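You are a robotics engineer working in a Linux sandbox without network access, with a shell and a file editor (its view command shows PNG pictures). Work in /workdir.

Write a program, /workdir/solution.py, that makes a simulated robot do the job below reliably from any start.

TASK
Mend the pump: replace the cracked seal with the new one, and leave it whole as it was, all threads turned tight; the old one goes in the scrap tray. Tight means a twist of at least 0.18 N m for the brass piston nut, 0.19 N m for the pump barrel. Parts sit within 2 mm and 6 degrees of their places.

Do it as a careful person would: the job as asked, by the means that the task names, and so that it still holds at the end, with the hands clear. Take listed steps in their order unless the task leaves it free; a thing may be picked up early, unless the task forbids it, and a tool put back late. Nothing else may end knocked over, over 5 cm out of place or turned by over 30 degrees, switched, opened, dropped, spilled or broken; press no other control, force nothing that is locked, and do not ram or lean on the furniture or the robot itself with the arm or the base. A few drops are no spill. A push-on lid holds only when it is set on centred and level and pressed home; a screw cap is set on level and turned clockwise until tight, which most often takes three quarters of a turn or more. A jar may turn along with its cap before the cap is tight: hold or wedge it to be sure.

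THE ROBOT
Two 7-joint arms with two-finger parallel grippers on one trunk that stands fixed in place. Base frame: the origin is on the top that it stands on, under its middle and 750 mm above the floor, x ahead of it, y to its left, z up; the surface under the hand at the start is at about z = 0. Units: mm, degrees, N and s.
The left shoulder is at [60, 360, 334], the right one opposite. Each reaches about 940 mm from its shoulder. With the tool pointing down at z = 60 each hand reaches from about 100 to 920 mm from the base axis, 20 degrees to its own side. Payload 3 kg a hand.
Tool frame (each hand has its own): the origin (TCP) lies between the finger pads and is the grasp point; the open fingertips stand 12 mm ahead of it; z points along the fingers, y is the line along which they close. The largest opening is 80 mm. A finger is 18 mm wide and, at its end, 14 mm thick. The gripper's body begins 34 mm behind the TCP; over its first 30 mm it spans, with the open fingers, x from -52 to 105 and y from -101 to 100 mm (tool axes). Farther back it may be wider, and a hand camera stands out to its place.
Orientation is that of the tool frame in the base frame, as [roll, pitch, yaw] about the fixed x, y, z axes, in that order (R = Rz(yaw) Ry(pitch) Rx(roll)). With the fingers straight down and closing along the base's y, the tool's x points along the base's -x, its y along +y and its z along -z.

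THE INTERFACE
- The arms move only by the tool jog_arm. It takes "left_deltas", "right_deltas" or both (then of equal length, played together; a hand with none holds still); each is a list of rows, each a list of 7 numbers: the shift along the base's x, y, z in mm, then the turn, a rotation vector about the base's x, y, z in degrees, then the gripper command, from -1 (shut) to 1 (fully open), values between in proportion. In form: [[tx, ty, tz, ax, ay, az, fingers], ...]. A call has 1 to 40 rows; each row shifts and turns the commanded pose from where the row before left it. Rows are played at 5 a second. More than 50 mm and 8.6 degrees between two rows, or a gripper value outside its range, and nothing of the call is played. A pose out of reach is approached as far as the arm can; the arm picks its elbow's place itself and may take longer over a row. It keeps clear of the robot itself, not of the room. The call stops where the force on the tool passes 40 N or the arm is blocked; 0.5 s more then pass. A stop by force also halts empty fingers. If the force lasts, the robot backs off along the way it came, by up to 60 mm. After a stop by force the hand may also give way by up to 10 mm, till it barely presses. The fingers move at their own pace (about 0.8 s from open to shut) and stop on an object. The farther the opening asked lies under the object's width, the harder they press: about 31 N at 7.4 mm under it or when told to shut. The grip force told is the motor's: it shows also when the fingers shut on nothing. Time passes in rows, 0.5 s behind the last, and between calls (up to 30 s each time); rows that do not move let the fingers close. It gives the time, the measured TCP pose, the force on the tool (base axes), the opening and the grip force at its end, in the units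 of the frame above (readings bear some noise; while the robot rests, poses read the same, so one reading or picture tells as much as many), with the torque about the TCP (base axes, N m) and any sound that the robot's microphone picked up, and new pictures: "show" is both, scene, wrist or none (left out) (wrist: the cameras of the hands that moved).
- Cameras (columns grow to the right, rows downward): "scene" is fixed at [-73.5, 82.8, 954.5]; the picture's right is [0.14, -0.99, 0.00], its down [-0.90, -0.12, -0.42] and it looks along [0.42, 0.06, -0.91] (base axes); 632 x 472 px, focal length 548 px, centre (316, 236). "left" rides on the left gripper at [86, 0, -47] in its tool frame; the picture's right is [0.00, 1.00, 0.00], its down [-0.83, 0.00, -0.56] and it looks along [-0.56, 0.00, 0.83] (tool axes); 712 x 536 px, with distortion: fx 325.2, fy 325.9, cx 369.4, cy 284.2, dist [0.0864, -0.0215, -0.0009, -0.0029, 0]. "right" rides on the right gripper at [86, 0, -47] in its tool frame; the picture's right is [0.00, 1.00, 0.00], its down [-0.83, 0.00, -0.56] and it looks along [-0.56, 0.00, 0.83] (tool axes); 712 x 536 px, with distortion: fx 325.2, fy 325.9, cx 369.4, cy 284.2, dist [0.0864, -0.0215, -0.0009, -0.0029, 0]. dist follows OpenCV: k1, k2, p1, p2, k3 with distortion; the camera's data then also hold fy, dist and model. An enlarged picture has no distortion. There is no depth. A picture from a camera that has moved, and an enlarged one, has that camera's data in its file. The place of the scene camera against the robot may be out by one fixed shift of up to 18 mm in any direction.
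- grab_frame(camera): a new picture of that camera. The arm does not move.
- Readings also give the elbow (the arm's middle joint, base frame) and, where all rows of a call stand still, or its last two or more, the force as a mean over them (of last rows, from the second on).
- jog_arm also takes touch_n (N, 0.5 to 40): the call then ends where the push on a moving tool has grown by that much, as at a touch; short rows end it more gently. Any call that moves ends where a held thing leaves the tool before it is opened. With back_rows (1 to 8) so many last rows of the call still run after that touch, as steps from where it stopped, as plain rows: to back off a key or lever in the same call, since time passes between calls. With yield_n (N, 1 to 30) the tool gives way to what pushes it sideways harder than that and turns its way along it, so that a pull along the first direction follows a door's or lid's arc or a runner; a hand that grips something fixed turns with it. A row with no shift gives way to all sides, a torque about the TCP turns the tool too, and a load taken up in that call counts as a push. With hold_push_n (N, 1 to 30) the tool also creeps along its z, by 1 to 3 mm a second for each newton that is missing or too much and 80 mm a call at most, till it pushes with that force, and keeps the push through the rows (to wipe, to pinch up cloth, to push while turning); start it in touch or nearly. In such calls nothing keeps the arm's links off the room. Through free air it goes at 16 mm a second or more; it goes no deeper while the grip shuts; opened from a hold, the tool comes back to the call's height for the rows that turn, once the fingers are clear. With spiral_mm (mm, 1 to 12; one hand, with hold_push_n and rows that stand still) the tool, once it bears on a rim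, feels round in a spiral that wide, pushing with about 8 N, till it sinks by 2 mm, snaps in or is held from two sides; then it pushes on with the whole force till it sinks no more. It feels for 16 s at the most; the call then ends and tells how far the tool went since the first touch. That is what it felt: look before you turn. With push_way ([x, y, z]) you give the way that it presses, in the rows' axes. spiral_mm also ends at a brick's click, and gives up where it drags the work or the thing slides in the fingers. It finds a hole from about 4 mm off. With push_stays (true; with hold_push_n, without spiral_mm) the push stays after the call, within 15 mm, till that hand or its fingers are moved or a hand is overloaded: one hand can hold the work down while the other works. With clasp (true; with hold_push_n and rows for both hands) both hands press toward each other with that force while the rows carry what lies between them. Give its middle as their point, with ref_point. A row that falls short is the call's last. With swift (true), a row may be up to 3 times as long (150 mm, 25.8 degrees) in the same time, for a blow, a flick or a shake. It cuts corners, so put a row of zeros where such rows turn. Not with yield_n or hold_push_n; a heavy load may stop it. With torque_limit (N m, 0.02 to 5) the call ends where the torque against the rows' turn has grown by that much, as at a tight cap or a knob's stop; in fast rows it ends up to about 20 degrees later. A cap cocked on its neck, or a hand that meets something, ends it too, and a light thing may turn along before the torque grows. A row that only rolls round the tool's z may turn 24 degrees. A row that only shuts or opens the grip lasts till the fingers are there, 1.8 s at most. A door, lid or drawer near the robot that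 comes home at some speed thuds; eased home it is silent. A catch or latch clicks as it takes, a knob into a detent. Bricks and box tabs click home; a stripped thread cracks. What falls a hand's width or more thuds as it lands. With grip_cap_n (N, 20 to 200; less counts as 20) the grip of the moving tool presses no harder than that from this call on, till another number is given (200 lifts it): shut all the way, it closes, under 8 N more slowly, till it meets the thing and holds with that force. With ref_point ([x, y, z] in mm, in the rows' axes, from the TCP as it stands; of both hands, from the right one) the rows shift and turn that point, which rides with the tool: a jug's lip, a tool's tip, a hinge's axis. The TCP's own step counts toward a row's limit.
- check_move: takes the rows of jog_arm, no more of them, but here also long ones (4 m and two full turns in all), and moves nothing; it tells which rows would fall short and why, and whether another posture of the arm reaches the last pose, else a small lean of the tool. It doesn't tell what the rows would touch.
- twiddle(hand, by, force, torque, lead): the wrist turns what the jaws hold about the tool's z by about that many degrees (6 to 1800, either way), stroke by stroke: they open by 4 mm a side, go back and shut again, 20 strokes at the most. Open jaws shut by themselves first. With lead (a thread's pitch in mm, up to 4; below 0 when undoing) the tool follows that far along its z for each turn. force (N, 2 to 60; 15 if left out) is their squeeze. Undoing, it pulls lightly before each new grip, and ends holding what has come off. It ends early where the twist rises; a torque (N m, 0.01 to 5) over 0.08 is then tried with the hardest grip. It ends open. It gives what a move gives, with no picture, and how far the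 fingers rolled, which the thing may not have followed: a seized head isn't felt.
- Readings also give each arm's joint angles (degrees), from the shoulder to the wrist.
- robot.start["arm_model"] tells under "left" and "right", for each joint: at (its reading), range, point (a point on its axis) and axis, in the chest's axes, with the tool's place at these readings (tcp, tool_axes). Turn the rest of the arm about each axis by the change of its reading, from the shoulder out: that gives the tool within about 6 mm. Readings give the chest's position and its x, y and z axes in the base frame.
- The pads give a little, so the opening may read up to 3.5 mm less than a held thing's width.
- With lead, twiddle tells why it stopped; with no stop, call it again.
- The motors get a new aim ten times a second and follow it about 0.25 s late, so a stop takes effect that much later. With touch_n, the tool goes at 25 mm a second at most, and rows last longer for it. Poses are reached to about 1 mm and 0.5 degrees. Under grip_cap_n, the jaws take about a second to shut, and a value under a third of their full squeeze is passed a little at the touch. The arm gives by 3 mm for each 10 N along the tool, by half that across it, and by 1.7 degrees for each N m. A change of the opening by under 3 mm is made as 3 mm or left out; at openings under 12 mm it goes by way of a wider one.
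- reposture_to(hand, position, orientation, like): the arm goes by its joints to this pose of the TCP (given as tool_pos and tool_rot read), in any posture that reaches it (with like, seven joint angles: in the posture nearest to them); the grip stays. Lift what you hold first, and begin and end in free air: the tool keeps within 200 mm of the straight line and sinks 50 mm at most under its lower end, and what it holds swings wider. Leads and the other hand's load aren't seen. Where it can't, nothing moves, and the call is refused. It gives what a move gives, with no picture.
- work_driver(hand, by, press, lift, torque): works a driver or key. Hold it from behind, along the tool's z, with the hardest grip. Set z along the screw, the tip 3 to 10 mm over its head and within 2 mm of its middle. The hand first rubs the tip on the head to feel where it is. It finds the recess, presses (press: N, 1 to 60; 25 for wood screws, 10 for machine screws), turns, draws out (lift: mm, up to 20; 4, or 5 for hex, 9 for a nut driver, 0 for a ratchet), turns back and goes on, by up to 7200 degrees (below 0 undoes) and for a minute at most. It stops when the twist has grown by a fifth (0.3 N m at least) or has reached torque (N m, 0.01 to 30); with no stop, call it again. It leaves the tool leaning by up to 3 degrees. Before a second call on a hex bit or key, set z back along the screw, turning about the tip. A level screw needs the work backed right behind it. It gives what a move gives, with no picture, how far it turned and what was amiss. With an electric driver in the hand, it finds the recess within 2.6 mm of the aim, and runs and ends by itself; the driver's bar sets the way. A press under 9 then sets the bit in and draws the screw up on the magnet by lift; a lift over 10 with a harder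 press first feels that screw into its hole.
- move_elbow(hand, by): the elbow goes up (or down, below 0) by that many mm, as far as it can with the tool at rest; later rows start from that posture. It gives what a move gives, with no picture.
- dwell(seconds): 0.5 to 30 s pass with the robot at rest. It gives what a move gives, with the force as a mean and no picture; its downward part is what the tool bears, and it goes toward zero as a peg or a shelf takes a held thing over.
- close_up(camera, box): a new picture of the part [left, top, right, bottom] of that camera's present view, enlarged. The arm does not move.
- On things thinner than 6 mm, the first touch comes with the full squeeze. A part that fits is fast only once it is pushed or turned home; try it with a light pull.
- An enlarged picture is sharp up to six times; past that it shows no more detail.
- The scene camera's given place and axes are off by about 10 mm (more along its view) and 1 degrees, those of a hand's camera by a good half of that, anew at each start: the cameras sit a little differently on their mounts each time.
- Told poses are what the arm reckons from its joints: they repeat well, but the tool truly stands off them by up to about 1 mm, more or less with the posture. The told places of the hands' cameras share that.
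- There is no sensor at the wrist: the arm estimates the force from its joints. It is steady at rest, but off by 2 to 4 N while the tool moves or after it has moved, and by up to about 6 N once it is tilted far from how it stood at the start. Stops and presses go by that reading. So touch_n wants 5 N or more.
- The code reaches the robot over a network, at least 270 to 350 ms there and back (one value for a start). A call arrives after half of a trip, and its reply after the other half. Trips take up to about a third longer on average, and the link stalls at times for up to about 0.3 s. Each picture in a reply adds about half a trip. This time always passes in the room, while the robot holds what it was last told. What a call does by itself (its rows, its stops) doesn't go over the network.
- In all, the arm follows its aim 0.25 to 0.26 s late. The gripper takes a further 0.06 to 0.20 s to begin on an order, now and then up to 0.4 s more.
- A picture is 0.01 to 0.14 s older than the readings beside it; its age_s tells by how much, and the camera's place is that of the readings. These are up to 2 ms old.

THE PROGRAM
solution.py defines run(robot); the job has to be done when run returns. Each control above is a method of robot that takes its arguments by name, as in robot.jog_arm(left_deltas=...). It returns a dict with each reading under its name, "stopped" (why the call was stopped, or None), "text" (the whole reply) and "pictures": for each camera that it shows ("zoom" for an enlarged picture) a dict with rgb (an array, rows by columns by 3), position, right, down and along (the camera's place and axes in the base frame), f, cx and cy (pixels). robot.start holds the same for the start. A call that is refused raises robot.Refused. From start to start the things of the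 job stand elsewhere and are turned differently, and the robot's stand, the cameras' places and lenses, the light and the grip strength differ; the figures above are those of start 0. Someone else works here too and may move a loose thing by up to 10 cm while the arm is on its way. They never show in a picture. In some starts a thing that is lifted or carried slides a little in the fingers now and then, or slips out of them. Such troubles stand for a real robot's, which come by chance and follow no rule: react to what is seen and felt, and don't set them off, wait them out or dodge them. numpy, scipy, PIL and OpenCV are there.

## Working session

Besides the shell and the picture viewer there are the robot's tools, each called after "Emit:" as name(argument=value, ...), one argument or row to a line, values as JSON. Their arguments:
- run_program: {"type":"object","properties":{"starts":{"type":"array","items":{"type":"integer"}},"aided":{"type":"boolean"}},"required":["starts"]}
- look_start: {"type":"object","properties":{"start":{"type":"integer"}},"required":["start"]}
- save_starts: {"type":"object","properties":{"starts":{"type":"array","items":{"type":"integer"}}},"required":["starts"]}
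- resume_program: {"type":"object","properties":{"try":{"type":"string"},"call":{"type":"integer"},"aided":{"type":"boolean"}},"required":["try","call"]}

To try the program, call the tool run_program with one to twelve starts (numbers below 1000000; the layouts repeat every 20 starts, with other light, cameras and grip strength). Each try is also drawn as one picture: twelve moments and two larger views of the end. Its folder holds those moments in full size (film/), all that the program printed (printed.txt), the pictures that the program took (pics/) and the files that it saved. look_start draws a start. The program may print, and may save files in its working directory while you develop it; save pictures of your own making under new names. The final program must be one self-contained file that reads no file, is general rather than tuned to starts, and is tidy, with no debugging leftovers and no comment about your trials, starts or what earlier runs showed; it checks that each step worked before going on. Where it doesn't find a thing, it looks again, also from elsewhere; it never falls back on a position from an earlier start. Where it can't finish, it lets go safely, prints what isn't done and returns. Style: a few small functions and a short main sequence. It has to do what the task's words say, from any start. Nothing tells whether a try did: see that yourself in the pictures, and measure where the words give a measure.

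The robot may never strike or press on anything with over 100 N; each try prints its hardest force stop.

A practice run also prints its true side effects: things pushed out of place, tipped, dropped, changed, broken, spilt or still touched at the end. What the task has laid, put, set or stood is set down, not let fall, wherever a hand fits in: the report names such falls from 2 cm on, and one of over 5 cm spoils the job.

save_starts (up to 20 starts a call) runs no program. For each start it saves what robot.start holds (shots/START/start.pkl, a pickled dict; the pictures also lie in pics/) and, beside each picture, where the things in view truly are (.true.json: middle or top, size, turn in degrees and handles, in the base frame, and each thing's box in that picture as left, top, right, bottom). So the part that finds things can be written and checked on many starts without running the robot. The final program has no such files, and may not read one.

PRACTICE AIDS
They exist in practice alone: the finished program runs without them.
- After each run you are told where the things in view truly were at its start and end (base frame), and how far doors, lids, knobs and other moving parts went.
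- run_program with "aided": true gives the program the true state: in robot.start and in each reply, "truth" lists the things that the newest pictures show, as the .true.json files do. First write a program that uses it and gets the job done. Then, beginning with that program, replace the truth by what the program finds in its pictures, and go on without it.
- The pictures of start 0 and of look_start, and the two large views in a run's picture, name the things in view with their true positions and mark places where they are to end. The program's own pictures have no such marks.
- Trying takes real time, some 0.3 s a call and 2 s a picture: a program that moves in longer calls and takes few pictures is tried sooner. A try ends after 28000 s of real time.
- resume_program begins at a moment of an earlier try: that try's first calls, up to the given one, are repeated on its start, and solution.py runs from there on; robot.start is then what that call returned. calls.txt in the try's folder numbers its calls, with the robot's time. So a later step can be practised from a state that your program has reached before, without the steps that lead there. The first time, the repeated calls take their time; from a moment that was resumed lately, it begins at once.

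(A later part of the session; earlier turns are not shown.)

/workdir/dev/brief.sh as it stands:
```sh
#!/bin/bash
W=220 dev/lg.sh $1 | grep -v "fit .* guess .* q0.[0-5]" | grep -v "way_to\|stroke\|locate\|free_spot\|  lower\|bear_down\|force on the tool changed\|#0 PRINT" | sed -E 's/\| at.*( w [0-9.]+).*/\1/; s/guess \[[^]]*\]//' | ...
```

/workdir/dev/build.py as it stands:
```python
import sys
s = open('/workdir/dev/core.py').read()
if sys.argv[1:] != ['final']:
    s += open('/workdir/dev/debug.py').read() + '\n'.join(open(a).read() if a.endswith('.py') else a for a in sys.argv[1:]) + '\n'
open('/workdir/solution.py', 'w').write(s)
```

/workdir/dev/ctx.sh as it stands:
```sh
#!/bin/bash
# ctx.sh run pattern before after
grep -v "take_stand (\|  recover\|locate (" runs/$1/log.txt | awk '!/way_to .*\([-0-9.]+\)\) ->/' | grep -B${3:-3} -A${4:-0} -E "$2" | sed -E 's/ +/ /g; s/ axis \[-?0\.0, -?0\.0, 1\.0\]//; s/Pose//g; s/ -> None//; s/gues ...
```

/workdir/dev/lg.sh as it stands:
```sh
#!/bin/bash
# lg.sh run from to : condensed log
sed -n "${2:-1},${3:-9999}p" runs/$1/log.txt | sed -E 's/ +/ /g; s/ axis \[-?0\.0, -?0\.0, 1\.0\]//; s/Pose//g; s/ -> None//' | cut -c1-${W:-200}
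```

Emit:
resume_program(
  try="018_start71",
  call=115,
  aided=true,
)

```text
start 71: the program ran to its end; ended at 949 s after 164 calls; force stops 0; side effects: none; picture: runs/029_start71/film.png
truly, at the start (base frame, mm): new seal middle [155.0, -86.0, 7.0], turned 73.0 degrees; pump barrel middle [205.0, 10.0, 84.0], turned -90.0 degrees; scrap tray top [304.0, -139.0, 4.0], turned -64.0 degrees; pump leaflet middle [489.0, 10.0, 133.0], turned -90.0 degrees; scrap tray middle [304.0, -139.0, 13.0], turned -64.0 degrees
truly, at the end (base frame, mm): new seal middle [155.0, -86.0, 7.0], turned 73.0 degrees; brass piston nut middle [205.0, 10.0, 104.0], turned 34.0 degrees; pump barrel middle [310.0, 111.0, 54.0], turned 88.0 degrees; cracked seal middle [205.0, 10.0, 94.0], turned -90.0 degrees; scrap tray top [304.0, -139.0, 4.0], turned -64.0 degrees; scrap tray middle [304.0, -139.0, 13.0], turned -64.0 degrees; pump leaflet middle [489.0, 10.0, 133.0], turned -90.0 degrees
last):
  File "solution.py", line 1332, in run
    try: _run(_Robot(robot))
         ~~~~^^^^^^^^^^^^^^^
  File "solution.py", line 1221, in run
    fitter.attempt(*steps[0][1:])
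    ~~~~~~~~~~~~~~^^^^^^^^^^^^^^^
  File "solution.py", line 1316, in _attempt2
    if HOOK: HOOK(self, n)
             ~~~~^^^^^^^^^
  File "solution.py", line 1358, in HOOK
    raise SystemError('end')
SystemError: end

clock 948, calls 164, checks 23, step 2
```

```bash
cd /workdir; grep -E "EXP|::|Error" runs/029_start71/log.txt | sed -E 's/ +/ /g' | cut -c1-190
```

```text
 364.4 #55 EXP fast 000000000000000000000000 140.59999999999997 [ 36. 2. 32. 157. -3. 22. 73.]
 578.5 #91 EXP slow 000000000000000000000000 214.10000000000002 [ 35. 2. 33. 157. -2. 22. 73.]
 719.0 #115 EXP fast 000000000000000000000000 140.5 [ 36. 2. 32. 157. -2. 22. 73.]
 929.5 #151 EXP slow 000000000000000000000000 210.5 [ 35. 2. 33. 157. -3. 22. 73.]
 934.0 #154 EXP q [ 33. 2. 35. 157. -2. 22. 22.] [ 99. -278. 648.] [205.2 10. 114.4]
 935.5 #155 EXP q [ 31. 2. 37. 157. -2. 22. -29.] [ 98.9 -279. 648.1] [205.2 10.1 115.2]
 937.0 #156 EXP q [ 30. 2. 38. 157. -3. 22. -79.] [ 100. -278.1 648. ] [205.6 9.7 114.7]
 938.5 #157 EXP q [ 27. 2. 40. 157. -4. 22. -128.] [ 100.9 -277.9 648.2] [205.6 10. 114.4]
 940.0 #158 EXP q [ 25. 2. 43. 157. -4. 22. -179.] [ 101.1 -279.2 648. ] [205.5 10.3 115. ]
 942.5 #160 EXP q [ 28. 2. 40. 157. -4. 22. -127.] [ 101. -278.9 647.9] [205.5 9.9 114.6]
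 944.1 #161 EXP q [ 30. 2. 38. 157. -3. 22. -78.] [ 100.1 -277.9 647.8] [205.6 9.7 114.6]
 945.5 #162 EXP q [ 32. 2. 36. 157. -2. 22. -28.] [ 98.9 -277.9 648. ] [205.6 9.6 114.7]
 947.0 #163 EXP q [ 34. 2. 34. 157. -2. 22. 23.] [ 98.9 -277.9 648. ] [205.5 9.6 114.8]
 948.5 #164 EXP q [ 35. 2. 33. 157. -3. 21. 74.] [ 98. -279.2 648.1] [205.4 9.5 115. ]
 948.5 #164 EXP [[-164.0, 164.0], [-99.0, 99.0], [-164.0, 164.0], [6.0, 174.0], [-164.0, 164.0], [-33.0, 179.0], [-209.0, 119.0]]
 raise SystemError('end')
SystemError: end
```

```bash
cd /workdir && for r in 016_start31 017_start22 017_start29 017_start34 018_start30 018_start40 018_start51 018_start71; do echo $r; grep -E "stroke|take_stand ->|>>.*passed its limit" runs/$r/log.txt | grep -B2 "passed its limit" | sed -E 's/ +/ /g; s/Pose//; s/-> None//; s/: the force on the tool passed its limit//; s/\(the readings.*//; s/ F \[.*//' | grep -v "^--" | cut -c1-150 | head -9; done
```

```text
016_start31
 507.9 #308 stroke (nut 249.62 -2.38 0 33)  | at ([205. 9.9 114.9] -2 0) w 23.7 25.0 q [-18 -41 97 151 66 46 26]
 512.7 #309 stroke (nut 249.62 239.62 0 33)  | at ([205.3 11. 115.7] 240 -0) w 24.4 25.4 q [ -43 -4 113 156 8 22 -177]
 554.8 #335 >> head pan, tilt: [-22.9, 68.0] | stops so far: 1, the hardest at 40 N | stopped in row 27 (right hand) at 40 N 
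 574.1 #344 >> head pan, tilt: [-22.9, 68.0] | stops so far: 2, the hardest at 54 N | stopped in row 1 (right hand) at 54 N 
 593.1 #353 >> head pan, tilt: [-22.9, 68.0] | stops so far: 3, the hardest at 54 N | stopped in row 1 (right hand) at 40 N 
017_start22
 751.8 #470 stroke (nut 264.04 116.04 0 33)  | at ([105.1 9.9 117.1] 114 0) w 23.5 29.8 q [109 -2 -26 161 -3 21 -29]
 755.9 #471 stroke (nut 264.04 254.04 0 33)  | at ([104.9 9.5 117.3] 253 0) w 23.8 29.8 q [ 108 -3 -25 161 -3 21 -168]
 803.8 #499 >> stopped in row 6 (right hand) at 40 N 
 808.6 #504 >> stopped in row 2 (right hand) at 40 N 
 828.9 #514 >> stopped in row 6 (right hand) at 40 N 
017_start29
 577.7 #362 stroke (nut 251.95 -0.05 0 33)  | at ([205.1 59.8 115.6] -0 0) w 24.3 28.9 q [ 45 8 25 148 -8 25 77]
 585.0 #363 stroke (nut 251.95 -0.05 0 33)  | at ([204.9 60. 114.2] -0 0) w 24.5 30.7 q [ 45 8 24 148 -8 25 76]
 591.2 #364 >> stopped in row 22 (right hand) at 40 N 
 624.6 #397 stroke (nut 251.95 -0.05 1.50 33)  | at ([205.8 59.9 113.1] -1 0) w 24.5 32.1 q [ 44 8 25 148 -8 25 77]
 634.1 #400 stroke (nut 251.95 -0.05 0 33)  | at ([206.2 59.9 114.5] -0 0) w 24.5 32.0 q [ 44 8 25 148 -8 25 77]
 640.7 #401 >> stopped in row 22 (right hand) at 40 N 
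017_start34
 682.5 #537 stroke (nut -5.72 -257.72 1.50 33)  | at ([154.3 -39.4 114. ] -257 0) w 23.5 30.2 q [ 0 13 72 153 -30 26 -159]
 692.5 #540 stroke (nut -5.72 -257.72 0 33)  | at ([154.4 -39.9 113.8] -258 0) w 23.5 30.6 q [ 1 13 71 153 -29 26 -161]
 699.2 #541 >> stopped in row 25 (left hand) at 40 N 
 741.3 #577 stroke (nut -5.72 -257.72 0 33)  | at ([154.2 -39.6 115. ] -258 -0) w 24.0 29.6 q [ -2 14 73 153 -31 27 -159]
 748.8 #578 stroke (nut -5.72 -257.72 0 33)  | at ([154.2 -40.2 115.1] -258 -0) w 24.0 29.5 q [ -1 13 72 153 -30 26 -160]
 756.0 #579 >> stopped in row 25 (left hand) at 40 N 
 788.0 #612 >> stopped in row 21 (left hand) at 40 N 
018_start30
 280.7 #167 stroke (nut -11.26 240.74)  | at ([305.3 60. 115.6] 241 0) w 23.8 45.0 q [ 53 12 7 140 -4 28 -179]
 289.9 #170 stroke (nut -11.26 240.74)  | at ([305.1 59.9 115.5] 241 -0) w 23.8 45.2 q [ 54 12 5 140 -3 28 -179]
 365.6 #216 >> stopped in row 31 (right hand) at 40 N 
018_start40
 292.1 #166 stroke (nut -6.21 245.79)  | at ([304.7 160. 115.8] 246 0) w 23.8 45.0 q [ 56 24 9 122 -6 34 -177]
 301.7 #169 stroke (nut -6.21 245.79)  | at ([305. 160. 114.9] 246 -0) w 23.8 45.0 q [ 55 24 10 122 -7 35 -176]
 350.8 #195 >> stopped in row 33 (right hand) at 40 N 
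018_start51
 566.1 #317 stroke (nut 183.64 183.64 0 33)  | at ([206.2 10.7 116.8] 184 0) w 24.1 36.6 q [ 32 2 36 157 -3 22 -114]
 574.3 #320 stroke (nut 183.64 183.64 0 33)  | at ([206.3 10.6 117.1] 184 0) w 24.1 35.8 q [ 32 1 36 157 -3 22 -113]
 615.9 #346 >> stopped in row 5 (right hand) at 40 N 
018_start71
 276.6 #163 stroke (nut -2.40 249.60)  | at ([205.1 9.4 116. ] 250 0) w 23.5 43.4 q [ 26 2 41 157 -2 22 -180]
 286.4 #166 stroke (nut -2.40 249.60)  | at ([205. 9.3 116.3] 249 -0) w 23.5 43.0 q [ 26 1 42 157 -2 22 -179]
 296.2 #169 >> stopped in row 26 (right hand) at 40 N 
```

```bash
cd /workdir && W=200 dev/ctx.sh 018_start51 ">>.*passed its limit" 7 14; echo; W=200 dev/ctx.sh 017_start22 "#499.*>>.*passed its limit" 6 22
```

```text
 588.9 #333 way_to (Hold(barrel [ 0. 0. 87.] 0.0) [308.6 111.4 0. ] None) -> way3 to ([308.6 111.4 87. ] 78 0) | at ([309.2 110.1 169.4] 78 0) w 38.1 0.1 q [ 31 13 31 130 -11 39 -8]
 594.5 #336 fit barrel Seen([308.6 111.3 -0.5] q0.98) err [-0.4 0.3 -0.5] tilt 0 yaw 89.0
 599.5 #338 lift (Hold(barrel [ 0. 0. 87.] 0.0))
 603.4 #341 way_to (Hold(barrel [ 0. 0. 87.] 0.0) [204.8 10.6 35.5]) -> way3 to ([204.8 10.6 122.5] 72 0) | at ([308.2 110.8 99.4] 78 -0) w 50.1 36.4 q [ 35 23 26 130 -19 30 -3]
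 606.4 #343 fit barrel Seen([204.9 11.4 127.8] q0.96) err [-0.2 0.4 -0.2] tilt 0 yaw 83.0
 606.4 #343 check_hold () | at ([204.9 10.9 214.8] 72 0) w 50.1 36.2 q [ 36 -18 35 154 15 42 -14]
 606.4 #343 lower ([204.8 10.6 35.5] 116.55)
 615.9 #346 >> stopped in row 5 (right hand): the force on the tool passed its limit at 40 N
 615.9 #346 bear_down ([204.8 10.6 35.5]) -> -0.45 | at ([204.7 9.9 122. ] 72 0) w 50.1 35.8 q [ 31 0 38 157 0 23 -3]
 615.9 #346 lower -> -0.45 | at ([204.7 9.9 122. ] 72 0) w 50.1 35.8 q [ 31 0 38 157 0 23 -3]
 615.9 #346 let_go ([204.8 10.6 35.5])
 622.5 #351 fit barrel Seen([204.2 10.6 34.1] q0.99) err [-0.8 0.6 -0.9] tilt 0 yaw 83.0
 622.5 #351 screw_on (barrel)
 622.5 #373 way_to (Hold(barrel [ 0. 0. 87.] 0.0) [204.8 10.6 30. ] (-6.36 6.64 19.64 32.64 45.64 58.64 71.64 84.64 97.64 110.64 123.64 136.64 149.64 162.64 175.64 188.64 201.64 214.64 227.64 240.64 2
 640.8 #377 take_stand -> (-2.36 249.64) | at ([204.7 10.7 116.4] 85 -0) w 65.0 0.1 q [ 32 2 36 157 -2 22 -15]
 647.5 #378 stroke (barrel 249.64 -2.36 1.50 20) | at ([204.4 10.5 115.5] -2 -0) w 50.4 18.1 q [ 37 2 32 157 -3 22 73]
 655.2 #379 stroke (barrel 249.64 -2.36 1.50 20) | at ([204.1 10.5 115.6] -2 0) w 50.1 21.6 q [ 38 2 30 157 -2 22 73]
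 663.8 #380 stroke (barrel 249.64 -2.36 1.50 20) | at ([205.7 10.5 115.4] -2 0) w 50.4 20.7 q [ 38 2 30 157 -2 22 72]
 671.0 #381 stroke (barrel 249.64 -2.36 1.50 20) | at ([204.8 10.5 116.2] -3 0) w 50.7 17.9 q [ 39 1 29 157 -2 22 73]
 676.3 #382 stroke (barrel 183.64 183.64 0 20) | at ([205.4 10.4 117.3] 184 0) w 51.0 18.2 q [ 34 1 34 157 -2 22 -114]
 681.7 #384 tighten (barrel -2.36 249.64) -> False | at ([205.3 10.8 116.9] 65 0) w 50.7 21.8 q [ 37 1 31 157 -2 22 5]
 686.0 #385 stroke (barrel 183.64 183.64 0 20) | at ([204.9 10.8 116.2] 183 -0) w 50.1 17.2 q [ 33 2 35 157 -2 22 -113]

 785.9 #490 lift (Hold(barrel [ 0. 0. 87.] 0.0))
 789.4 #494 checks failed: {"the arm would meet the robot's body": 1}
 789.4 #494 way_to (Hold(barrel [ 0. 0. 87.] 0.0) [105. 9.7 35.5]) -> way3 to ([105. 9.7 122.5] 21 0) | at ([ 394.9 -227.7 98. ] 115 -0) w 50.7 37.0 q [ 58 0 -36 163 1 16 -94]
 794.3 #496 fit barrel Seen([105.8 10.5 129. ] axis [0.01, 0.0, 1.0] q0.94) err [ 0.3 -0.4 -1. ] tilt 0 yaw -75.0
 794.3 #496 check_hold () | at ([104.6 10.1 215.6] 21 0) w 50.7 37.2 q [ 60 -21 25 158 13 42 52]
 794.3 #496 lower ([105. 9.7 35.5] 116.00)
 803.8 #499 >> stopped in row 6 (right hand): the force on the tool passed its limit at 40 N
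 803.8 #499 PRINT Once more: stopped in row 6 (right hand): the force on the tool passed its limit at 40 N
 806.4 #501 take (barrel [105.3 9.9 30. ])
 806.4 #502 way_to (Hold(barrel [-1.5 0. 86.6] 0.0) [105.3 9.9 30. ]) -> way3 to ([103.9 9.4 116.6] 21 0) | at ([104.1 9.6 121.2] 21 -0) w 50.5 37.2 q [ 55 -4 29 162 4 22 60]
 806.4 #503 way_to (Hold(barrel [-1.5 0. 86.6] 0.0) [105. 9.7 35.5]) -> way3 to ([103.6 9.2 122.1] 21 0) | at ([104.1 9.6 121.2] 21 -0) w 50.5 37.2 q [ 55 -4 29 162 4 22 60]
 808.6 #504 >> stopped in row 2 (right hand): the force on the tool passed its limit at 40 N
 808.6 #504 PRINT Once more: stopped in row 2 (right hand): the force on the tool passed its limit at 40 N
 816.0 #506 take (barrel [105.3 9.9 30. ])
 816.0 #507 way_to (Hold(barrel [-1.5 0. 86.6] 0.0) [105.3 9.9 30. ]) -> way3 to ([103.9 9.4 116.6] 21 0) | at ([104.1 10.1 212.9] 21 -0) w 50.5 36.1 q [ 59 -21 26 159 14 41 52]
 816.0 #508 way_to (Hold(barrel [-1.5 0. 86.6] 0.0) [105. 9.7 35.5]) -> way3 to ([103.6 9.2 122.1] 21 0) | at ([104.1 10.1 212.9] 21 -0) w 50.5 36.1 q [ 59 -21 26 159 14 41 52]
 818.2 #510 fit barrel Seen([104.1 8.3 126.8] axis [0.01, 0.01, 1.0] q0.93) err [ 0.7 -0.3 -1.3] tilt 0 yaw -77.0
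 818.2 #510 check_hold () | at ([103.6 8.2 214.4] 21 0) w 50.5 36.5 q [ 59 -22 26 159 14 42 52]
 818.2 #510 lower ([105. 9.7 35.5] 116.00)
 828.9 #514 >> stopped in row 6 (right hand): the force on the tool passed its limit at 40 N
 828.9 #514 PRINT Once more: stopped in row 6 (right hand): the force on the tool passed its limit at 40 N
 836.4 #516 take (barrel [105.3 9.9 30. ])
 836.4 #517 way_to (Hold(barrel [-0.7 0. 87.6] 0.0) [105.3 9.9 30. ]) -> way3 to ([104.6 9.7 117.6] 21 0) | at ([103.6 9.5 216.5] 21 -0) w 50.5 36.8 q [ 58 -22 27 159 15 42 52]
 836.4 #518 way_to (Hold(barrel [-0.7 0. 87.6] 0.0) [105. 9.7 35.5]) -> way3 to ([104.3 9.5 123.1] 21 0) | at ([103.6 9.5 216.5] 21 -0) w 50.5 36.8 q [ 58 -22 27 159 15 42 52]
 838.6 #520 fit barrel Seen([106.1 10.3 128.1] q0.95) err [ 0.4 0.3 -0.9] tilt 0 yaw -77.0
 838.6 #520 check_hold () | at ([104.7 9.7 215.7] 21 -0) w 50.5 36.5 q [ 58 -22 27 159 14 42 51]
 838.6 #520 lower ([105. 9.7 35.5] 116.00)
 849.5 #524 lower -> -0.64 | at ([103.7 9.5 122.5] 21 -0) w 50.4 36.1 q [ 53 -4 32 161 5 22 59]
 849.5 #524 let_go ([105. 9.7 35.5])
```

```bash
cd /workdir && python3 dev/build.py
```

```text
(no output)
```

Emit:
run_program(
  starts=[102,114,116,113,112,106,109,111,115,117,119,105],
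  aided=true,
)

```text
start 102: the program ran to its end; ended at 1500 s after 1974 calls; force stops 0; side effects: pump worn was dropped, not set down; picture: runs/030_start102/film.png
truly, at the start (base frame, mm): new seal middle [175.0, 97.0, 7.0], turned -91.0 degrees; pump barrel middle [105.0, 10.0, 84.0], turned -90.0 degrees; scrap tray top [65.0, -180.0, 4.0], turned -149.0 degrees; pump leaflet middle [367.0, 96.0, 133.0], turned -87.0 degrees
truly, at the end (base frame, mm): 
Once more: the arm fell short
Once more: stopped in row 1 (left hand): the held thing left the tool; the commanded pose is now the measured one
Gave up: the cracked seal can't be brought to its place. Not done: lay the cracked seal in the tray; put on the new seal; screw on the nut; screw on the barrel
Once more: stopped in row 14 (right hand): the held thing left the tool; the commanded pose is now the measured one
clock 1499, calls 1974, checks 1587, step 4

start 114: the program ran to its end; ended at 900 s after 885 calls; force stops 1, the hardest at 40 N; side effects: none; picture: runs/030_start114/film.png
truly, at the start (base frame, mm): new seal middle [21.0, -213.0, 7.0], turned 24.0 degrees; pump barrel middle [155.0, -40.0, 84.0], turned -90.0 degrees; scrap tray top [225.0, -224.0, 4.0], turned -62.0 degrees; pump leaflet middle [425.0, -76.0, 133.0], turned -86.0 degrees; cream gear wheel middle [225.0, -635.0, 5.0], turned -90.0 degrees; scrap tray middle [225.0, -224.0, 13.0], turned -62.0 degrees; bell leaflet middle [439.0, -770.0, 133.0], turned -90.0 degrees
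truly, at the end (base frame, mm): new seal middle [155.0, -40.0, 94.0], turned -133.0 degrees; pump barrel middle [155.0, -40.0, 84.0], turned 16.0 degrees; cracked seal middle [226.0, -229.0, 11.0], turned -75.0 degrees; scrap tray top [225.0, -224.0, 4.0], turned -62.0 degrees; bell leaflet middle [439.0, -770.0, 133.0], turned -90.0 degrees; cream gear wheel middle [225.0, -635.0, 5.0], turned -90.0 degrees; red thumb lever middle [140.0, -572.0, 8.0], turned -76.0 degrees
Once more: the arm fell short
clock 900, calls 885, checks 617, step 7

start 116: the program ran to its end; ended at 771 s after 502 calls; force stops 1, the hardest at 40 N; side effects: none; picture: runs/030_start116/film.png
truly, at the start (base frame, mm): new seal middle [128.0, -25.0, 7.0], turned 103.0 degrees; pump barrel middle [155.0, 60.0, 84.0], turned -90.0 degrees; scrap tray top [156.0, -170.0, 4.0], turned -88.0 degrees; pump leaflet middle [416.0, 128.0, 133.0], turned -85.0 degrees; scrap tray middle [156.0, -170.0, 13.0], turned -88.0 degrees
truly, at the end (base frame, mm): new seal middle [155.0, 60.0, 94.0], turned 101.0 degrees; brass piston nut middle [155.0, 60.0, 103.0], turned 4.0 degrees; pump barrel middle [155.0, 60.0, 84.0], turned -35.0 degrees; cracked seal middle [154.0, -167.0, 11.0], turned 135.0 degrees; scrap tray top [156.0, -170.0, 4.0], turned -88.0 degrees; bell leaflet middle [439.0, -670.0, 133.0], turned -90.0 degrees; cream gear wheel middle [225.0, -535.0, 5.0], turned -90.0 degrees; red thumb lever middle [140.0, -472.0, 8.0], turned -76.0 degrees
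Once more: stopped in row 24 (right hand): the force on the tool passed its limit at 40 N (the readings are from after the stop); the commanded pose is now the measured one
clock 771, calls 502, checks 247, step 7

start 113: the program ran to its end; ended at 711 s after 389 calls; force stops 0; side effects: none; picture: runs/030_start113/film.png
truly, at the start (base frame, mm): new seal middle [167.0, 55.0, 7.0], turned -108.0 degrees; pump barrel middle [255.0, 60.0, 84.0], turned -90.0 degrees; scrap tray top [364.0, -139.0, 4.0], turned -82.0 degrees; scrap tray middle [364.0, -139.0, 13.0], turned -82.0 degrees; pump leaflet middle [412.0, 176.0, 133.0], turned -88.0 degrees
truly, at the end (base frame, mm): new seal middle [255.0, 60.0, 94.0], turned -105.0 degrees; pump barrel middle [255.0, 60.0, 84.0], turned 68.0 degrees; cracked seal middle [363.0, -138.0, 11.0], turned -160.0 degrees; scrap tray top [364.0, -139.0, 4.0], turned -82.0 degrees; cream gear wheel middle [325.0, -535.0, 5.0], turned -90.0 degrees; bell leaflet middle [539.0, -670.0, 133.0], turned -90.0 degrees; red thumb lever middle [240.0, -472.0, 8.0], turned -76.0 degrees
clock 711, calls 389, checks 147, step 7

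start 112: the program ran to its end; ended at 754 s after 444 calls; force stops 0; side effects: none; picture: runs/030_start112/film.png
truly, at the start (base frame, mm): new seal middle [90.0, 42.0, 7.0], turned -62.0 degrees; pump barrel middle [155.0, 110.0, 84.0], turned -90.0 degrees; scrap tray top [199.0, -47.0, 4.0], turned -105.0 degrees; pump leaflet middle [427.0, 189.0, 133.0], turned -95.0 degrees; scrap tray middle [199.0, -47.0, 13.0], turned -105.0 degrees
truly, at the end (base frame, mm): new seal middle [155.0, 110.0, 94.0], turned -61.0 degrees; pump barrel middle [155.0, 110.0, 84.0], turned 53.0 degrees; cracked seal middle [203.0, -44.0, 11.0], turned -90.0 degrees; scrap tray top [199.0, -47.0, 4.0], turned -105.0 degrees; bell leaflet middle [439.0, -620.0, 133.0], turned -90.0 degrees; cream gear wheel middle [225.0, -485.0, 5.0], turned -90.0 degrees
clock 754, calls 444, checks 191, step 7

start 106: the program ran to its end; ended at 720 s after 427 calls; force stops 0; side effects: none; picture: runs/030_start106/film.png
truly, at the start (base frame, mm): new seal middle [330.0, -67.0, 7.0], turned 62.0 degrees; pump barrel middle [255.0, -40.0, 84.0], turned -90.0 degrees; scrap tray top [185.0, -241.0, 4.0], turned -94.0 degrees; pump leaflet middle [498.0, -21.0, 133.0], turned -95.0 degrees; cream gear wheel middle [325.0, -635.0, 5.0], turned -90.0 degrees; red thumb lever middle [240.0, -572.0, 8.0], turned -76.0 degrees; scrap tray middle [185.0, -241.0, 13.0], turned -94.0 degrees; bell leaflet middle [539.0, -770.0, 133.0], turned -90.0 degrees
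truly, at the end (base frame, mm): new seal middle [256.0, -40.0, 94.0], turned 56.0 degrees; brass piston nut middle [255.0, -40.0, 103.0], turned -168.0 degrees; pump barrel middle [255.0, -40.0, 84.0], turned 93.0 degrees; cracked seal middle [189.0, -243.0, 11.0], turned -13.0 degrees; scrap tray top [185.0, -241.0, 4.0], turned -94.0 degrees; cream gear wheel middle [325.0, -635.0, 5.0], turned -90.0 degrees; red thumb lever middle [240.0, -572.0, 8.0], turned -76.0 degrees
Once more: stopped in row 4 (left hand): the held thing left the tool; the commanded pose is now the measured one
clock 720, calls 427, checks 167, step 7

start 109: the program ran to its end; ended at 732 s after 444 calls; force stops 0; side effects: none; picture: runs/030_start109/film.png
truly, at the start (base frame, mm): new seal middle [311.0, -14.0, 7.0], turned -112.0 degrees; pump barrel middle [205.0, 60.0, 84.0], turned -90.0 degrees; scrap tray top [155.0, -137.0, 4.0], turned -83.0 degrees; pump leaflet middle [476.0, 108.0, 133.0], turned -94.0 degrees
truly, at the end (base frame, mm): brass piston nut middle [205.0, 60.0, 103.0], turned -71.0 degrees; pump barrel middle [205.0, 60.0, 84.0], turned 30.0 degrees; cracked seal middle [152.0, -143.0, 11.0], turned -131.0 degrees; scrap tray top [155.0, -137.0, 4.0], turned -83.0 degrees; bell leaflet middle [489.0, -670.0, 133.0], turned -90.0 degrees; cream gear wheel middle [275.0, -535.0, 5.0], turned -90.0 degrees; red thumb lever middle [190.0, -472.0, 8.0], turned -76.0 degrees
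clock 731, calls 444, checks 200, step 7

start 111: the program ran to its end; ended at 721 s after 419 calls; force stops 2, the hardest at 40 N; side effects: none; picture: runs/030_start111/film.png
truly, at the start (base frame, mm): new seal middle [155.0, -87.0, 7.0], turned 73.0 degrees; pump barrel middle [205.0, 10.0, 84.0], turned -90.0 degrees; scrap tray top [304.0, -139.0, 4.0], turned -64.0 degrees; pump leaflet middle [489.0, 10.0, 133.0], turned -90.0 degrees
truly, at the end (base frame, mm): new seal middle [205.0, 10.0, 94.0], turned 70.0 degrees; pump barrel middle [205.0, 10.0, 84.0], turned 94.0 degrees; cracked seal middle [303.0, -142.0, 11.0], turned -103.0 degrees; scrap tray top [304.0, -139.0, 4.0], turned -64.0 degrees; cream gear wheel middle [275.0, -585.0, 5.0], turned -90.0 degrees; bell leaflet middle [489.0, -720.0, 133.0], turned -90.0 degrees; red thumb lever middle [190.0, -522.0, 8.0], turned -76.0 degrees
Once more: stopped in row 24 (right hand): the force on the tool passed its limit at 40 N (the readings are from after the stop); the commanded pose is now the measured one
clock 721, calls 419, checks 170, step 7

start 115: the program ran to its end; ended at 718 s after 405 calls; force stops 0; side effects: none; picture: runs/030_start115/film.png
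truly, at the start (base frame, mm): new seal middle [254.0, -53.0, 7.0], turned 147.0 degrees; pump barrel middle [355.0, 110.0, 84.0], turned -90.0 degrees; scrap tray top [406.0, -38.0, 4.0], turned -108.0 degrees; pump leaflet middle [629.0, 69.0, 133.0], turned -92.0 degrees; scrap tray middle [406.0, -38.0, 13.0], turned -108.0 degrees
truly, at the end (base frame, mm): new seal middle [354.0, 110.0, 94.0], turned 138.0 degrees; pump barrel middle [355.0, 110.0, 84.0], turned 96.0 degrees; cracked seal middle [403.0, -38.0, 11.0], turned 177.0 degrees; scrap tray top [406.0, -38.0, 4.0], turned -108.0 degrees; red thumb lever middle [340.0, -422.0, 8.0], turned -76.0 degrees; cream gear wheel middle [425.0, -485.0, 5.0], turned -90.0 degrees; bell leaflet middle [639.0, -620.0, 133.0], turned -90.0 degrees
Once more: the new seal is not where it was
clock 718, calls 405, checks 151, step 7

start 117: the program ran to its end; ended at 712 s after 406 calls; force stops 0; side effects: none; picture: runs/030_start117/film.png
truly, at the start (base frame, mm): new seal middle [267.0, -128.0, 7.0], turned -95.0 degrees; pump barrel middle [355.0, 110.0, 84.0], turned -90.0 degrees; scrap tray top [373.0, -128.0, 4.0], turned -95.0 degrees; scrap tray middle [373.0, -128.0, 13.0], turned -95.0 degrees; pump leaflet middle [598.0, 102.0, 133.0], turned -99.0 degrees
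truly, at the end (base frame, mm): new seal middle [355.0, 110.0, 94.0], turned -98.0 degrees; pump barrel middle [355.0, 110.0, 84.0], turned 84.0 degrees; cracked seal middle [377.0, -132.0, 11.0], turned 118.0 degrees; scrap tray top [373.0, -128.0, 4.0], turned -95.0 degrees; red thumb lever middle [340.0, -422.0, 8.0], turned -76.0 degrees; cream gear wheel middle [425.0, -485.0, 5.0], turned -90.0 degrees; bell leaflet middle [639.0, -620.0, 133.0], turned -90.0 degrees
Once more: stopped in row 5 (right hand): the held thing left the tool; the commanded pose is now the measured one
clock 712, calls 406, checks 153, step 7

start 119: the program ran to its end; ended at 701 s after 388 calls; force stops 0; side effects: none; picture: runs/030_start119/film.png
truly, at the start (base frame, mm): new seal middle [459.0, 26.0, 7.0], turned -16.0 degrees; pump barrel middle [355.0, 110.0, 84.0], turned -90.0 degrees; scrap tray top [299.0, -51.0, 4.0], turned -5.0 degrees; pump leaflet middle [629.0, 82.0, 133.0], turned -92.0 degrees
truly, at the end (base frame, mm): new seal middle [355.0, 110.0, 94.0], turned -16.0 degrees; pump barrel middle [355.0, 110.0, 84.0], turned 83.0 degrees; cracked seal middle [295.0, -47.0, 11.0], turned -160.0 degrees; scrap tray top [299.0, -51.0, 4.0], turned -5.0 degrees; cream gear wheel middle [425.0, -485.0, 5.0], turned -90.0 degrees; red thumb lever middle [340.0, -422.0, 8.0], turned -76.0 degrees; bell leaflet middle [639.0, -620.0, 133.0], turned -90.0 degrees
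clock 700, calls 388, checks 147, step 7

start 105: the program ran to its end; ended at 713 s after 399 calls; force stops 0; side effects: none; picture: runs/030_start105/film.png
truly, at the start (base frame, mm): new seal middle [195.0, 37.0, 7.0], turned -64.0 degrees; pump barrel middle [255.0, 110.0, 84.0], turned -90.0 degrees; scrap tray top [322.0, -37.0, 4.0], turned 168.0 degrees; pump leaflet middle [527.0, 202.0, 133.0], turned -91.0 degrees; scrap tray middle [322.0, -37.0, 13.0], turned 168.0 degrees
truly, at the end (base frame, mm): new seal middle [255.0, 111.0, 94.0], turned -68.0 degrees; pump barrel middle [255.0, 110.0, 84.0], turned 56.0 degrees; cracked seal middle [318.0, -40.0, 11.0], turned -28.0 degrees; scrap tray top [322.0, -37.0, 4.0], turned 168.0 degrees; bell leaflet middle [539.0, -620.0, 133.0], turned -90.0 degrees; cream gear wheel middle [325.0, -485.0, 5.0], turned -90.0 degrees; red thumb lever middle [240.0, -422.0, 8.0], turned -76.0 degrees
clock 712, calls 399, checks 147, step 7
```

```bash
cd /workdir && ls runs | tail -15 && dev/brief.sh 030_start102 | tail -80
```

```text
027_start71
028_start41
029_start71
030_start102
030_start105
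030_start106
030_start109
030_start111
030_start112
030_start113
030_start114
030_start115
030_start116
030_start117
030_start119
 0.0 #0 ==== STEP 0 survey ()
 0.0 #0 calibrate (left)
 12.9 #7 fit barrel  Seen([100.7 11.5 35.4] q0.93) err [-4.3 1.5 5.4] tilt 0 yaw -90.0
 28.2 #13 fit barrel  Seen([109.7 10.2 35.1] q0.92) err [4.7 0.2 5.1] tilt 0 yaw -90.0
 28.2 #13 fit barrel  Seen([109.5 9.9 34.8] q0.88) err [ 4.5 -0.1 4.8] tilt 0 yaw -90.0
 28.2 #13 fit barrel  Seen([101.2 9.7 34.9] q0.84) err [-3.8 -0.3 4.9] tilt 0 yaw -90.0
 28.2 #13 fit barrel  Seen([105.5 9.7 30.3] q0.91) err [ 0.5 -0.3 0.3] tilt 0 yaw -90.0
 28.2 #13 fit barrel  Seen([105.4 9.6 30. ] q0.89) err [ 0.4 -0.4 0. ] tilt 0 yaw -90.0
 28.2 #13 fit barrel  Seen([105.4 9.8 30. ] q0.84) err [ 0.4 -0.2 0. ] tilt 0 yaw -90.0
 35.5 #15 calibrate (right)
 55.5 #24 fit barrel  Seen([104.6 8.6 24. ] q0.93) err [-0.4 -1.4 -6. ] tilt 0 yaw -90.0
 55.5 #24 fit barrel  Seen([103.8 9.1 23.3] q0.88) err [-1.2 -0.9 -6.7] tilt 0 yaw -90.0
 55.5 #24 fit barrel  Seen([106.8 10.1 22.7] q0.77) err [ 1.8 0.1 -7.3] tilt 0 yaw -90.0
 55.5 #24 fit barrel  Seen([105.2 9.5 30.3] q0.93) err [ 0.2 -0.5 0.3] tilt 0 yaw -90.0
 55.5 #24 fit barrel  Seen([104.8 9.6 29.8] q0.87) err [-0.2 -0.4 -0.2] tilt 0 yaw -90.0
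 55.5 #24 fit barrel  Seen([105.3 9.4 29.7] q0.77) err [ 0.3 -0.6 -0.3] tilt 0 yaw -90.0
 63.7 #27 look_for_tray () -> True  w 79.9
 63.7 #30 fit new seal  Seen([173.3 96.4 0. ] q0.95) err [-1.7 -0.6 0. ] tilt 0 yaw -91.0
 63.7 #30 fit new seal  Seen([173.3 94.9 14. ] axis [0.0, 0.0, -1.0] q0.72) err [-1.7 -2.1 0. ] tilt 0 yaw -91.0
 63.7 #30 fit new seal  Seen([179.6 76.1 22.2] axis [-0.29, 0.96, 0.0] q0.70) err [ 2.6 -14.2 15.2] tilt 0 yaw -91.0
 63.7 #30 feel_axis ()
 63.7 #30 take_stand (barrel)
 63.7 #62 checks failed: {"the arm would meet the robot's body": 12}
 91.8 #66 take_stand -> (116.02 264.02)  w 65.0
 109.3 #72 fix [(array([ 2.3, 0.1, 5.9, -0.1, -0.1, -0.1]), array([105.4, 9.8, 30. ])), (array([ 1.3, 2.5, -6.3, 0.1, 0.3, 0.3]), array([104.7, 10. , 30. ]))] main right
 109.3 #72 PRINT Done: find the pump, the tray and the new seal
 109.3 #72 ==== STEP 1 take_off (barrel)
 111.5 #75 fit barrel  Seen([105. 9.5 30.2] q0.93) err [ 0. -0.5 0.2] tilt 0 yaw -89.0
 111.5 #75 unscrew (barrel)
 111.5 #75 take_stand (barrel)
 111.5 #109 checks failed: {"the arm would meet the robot's body": 16}
 134.0 #113 take_stand -> (116.09 251.09)  w 65.3
 191.0 #136 lift (Hold(barrel [ 0. 0. 82.9] 0.0))
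 198.5 #140 checks failed: {"the arm would meet the robot's body": 1}
 198.5 #140 set_down ([ 183. -114. 0.])
 198.5 #142 checks failed: {"the arm would meet the robot's body": 1}
 203.5 #144 fit barrel  Seen([ 183.3 -114. 126.6] q0.95) err [-0.4 -0.8 -0.4] tilt 0 yaw -104.0
 203.5 #144 check_hold ()  w 50.9
 203.5 #144 lower ([ 183. -114. 0.] 6.00)
 209.5 #147 lower -> 0.30  w 50.9
 209.5 #147 let_go ([ 183. -114. 0.])
 214.4 #149 PRINT Done: take off the barrel
 214.4 #149 ==== STEP 2 take_off (nut)
 221.8 #159 checks failed: {"the arm would meet the robot's body": 8}
 221.8 #159 >> right hand out of reach, approached as far as the arm can: row 16 (row 16: the arm would meet the robot's body; short by 3.0 mm and 3.0 degrees)
 221.8 #159 PRINT Once more: the arm fell short
 221.8 #159 recover ()
 229.1 #165 fit nut  Seen([104.5 9.9 88.9] q0.77) err [-0.5 -0.1 -1.1] tilt 0 yaw -90.0
 229.1 #165 unscrew (nut)
 229.1 #165 take_stand (nut)
 229.1 #199 checks failed: {"the arm would meet the robot's body": 16}
 252.4 #203 take_stand -> (116.09 251.09)  w 48.1
 376.4 #253 lift (Hold(nut [ 0. 0. 20.5] 0.0))
 379.7 #256 set_down ([165. 189. 0.])
 383.1 #259 fit nut  Seen([165.8 189.4 129.8] axis [-0.01, 0.01, 1.0] q0.77) err [-0.3 0.6 -0.2] tilt 0 yaw -7.0
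 383.1 #259 check_hold ()  w 23.9
 383.1 #259 lower ([165. 189. 0.] 6.00)
 388.9 #262 lower -> 0.91  w 23.9
 388.9 #262 let_go ([165. 189. 0.])
 393.7 #264 PRINT Done: take off the nut
 393.7 #264 ==== STEP 3 scrap (cracked seal)
 397.1 #267 fit cracked seal  Seen([105.1 10. 87.8] q0.78) err [ 0.1 -0. 0.8] tilt 0 yaw -90.0
 397.1 #267 take (cracked seal [ 61.4 -181.9 4. ])
 397.1 #267 take_standing (cracked seal [ 61.4 -181.9 4. ])
 397.1 #312 checks failed: {"the arm would meet the robot's body": 6, 'joint at its end ( is at the shoulder': 38}
 424.8 #318 checks failed: {"the arm would meet the robot's body": 3}
 424.8 #382 checks failed: {'the arm would meet the other arm': 62, "the arm would meet the robot's body": 2}
 424.8 #386 checks failed: {"the arm would meet the robot's body": 3}
 424.8 #386 pick (Hold(cracked seal [ 0. 0. 14.5] 0.0))
 424.8 #390 checks failed: {"the arm would meet the robot's body": 3}
 457.5 #393 fit cracked seal  Seen([105.7 10.2 87.6] q0.69) err [0.7 0.2 0.6] tilt 0 yaw -90.0
 462.4 #395 lift (Hold(cracked seal [ 0. 0. 14.5] 0.0))
 466.3 #461 checks failed: {'the arm would meet the other arm': 32, "the arm would meet the robot's body": 32}
 466.3 #462 set_down ([ 393. -222. 0.])
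 494.7 #465 fit cracked seal  Seen([ 393.2 -222.4 285.1] axis [-0.0, 0.01, 1.0] q0.83) err [ 0.2 -0.3 1.1] tilt 0 yaw -16.0
 494.7 #465 check_hold ()  w 44.3
 494.7 #465 lower ([ 393. -222. 0.] 6.00)
 501.3 #468 lower -> 1.52  w 44.3
 501.3 #468 let_go ([ 393. -222. 0.])
 505.6 #470 take_standing (cracked seal [ 61.4 -181.9 4. ])
```

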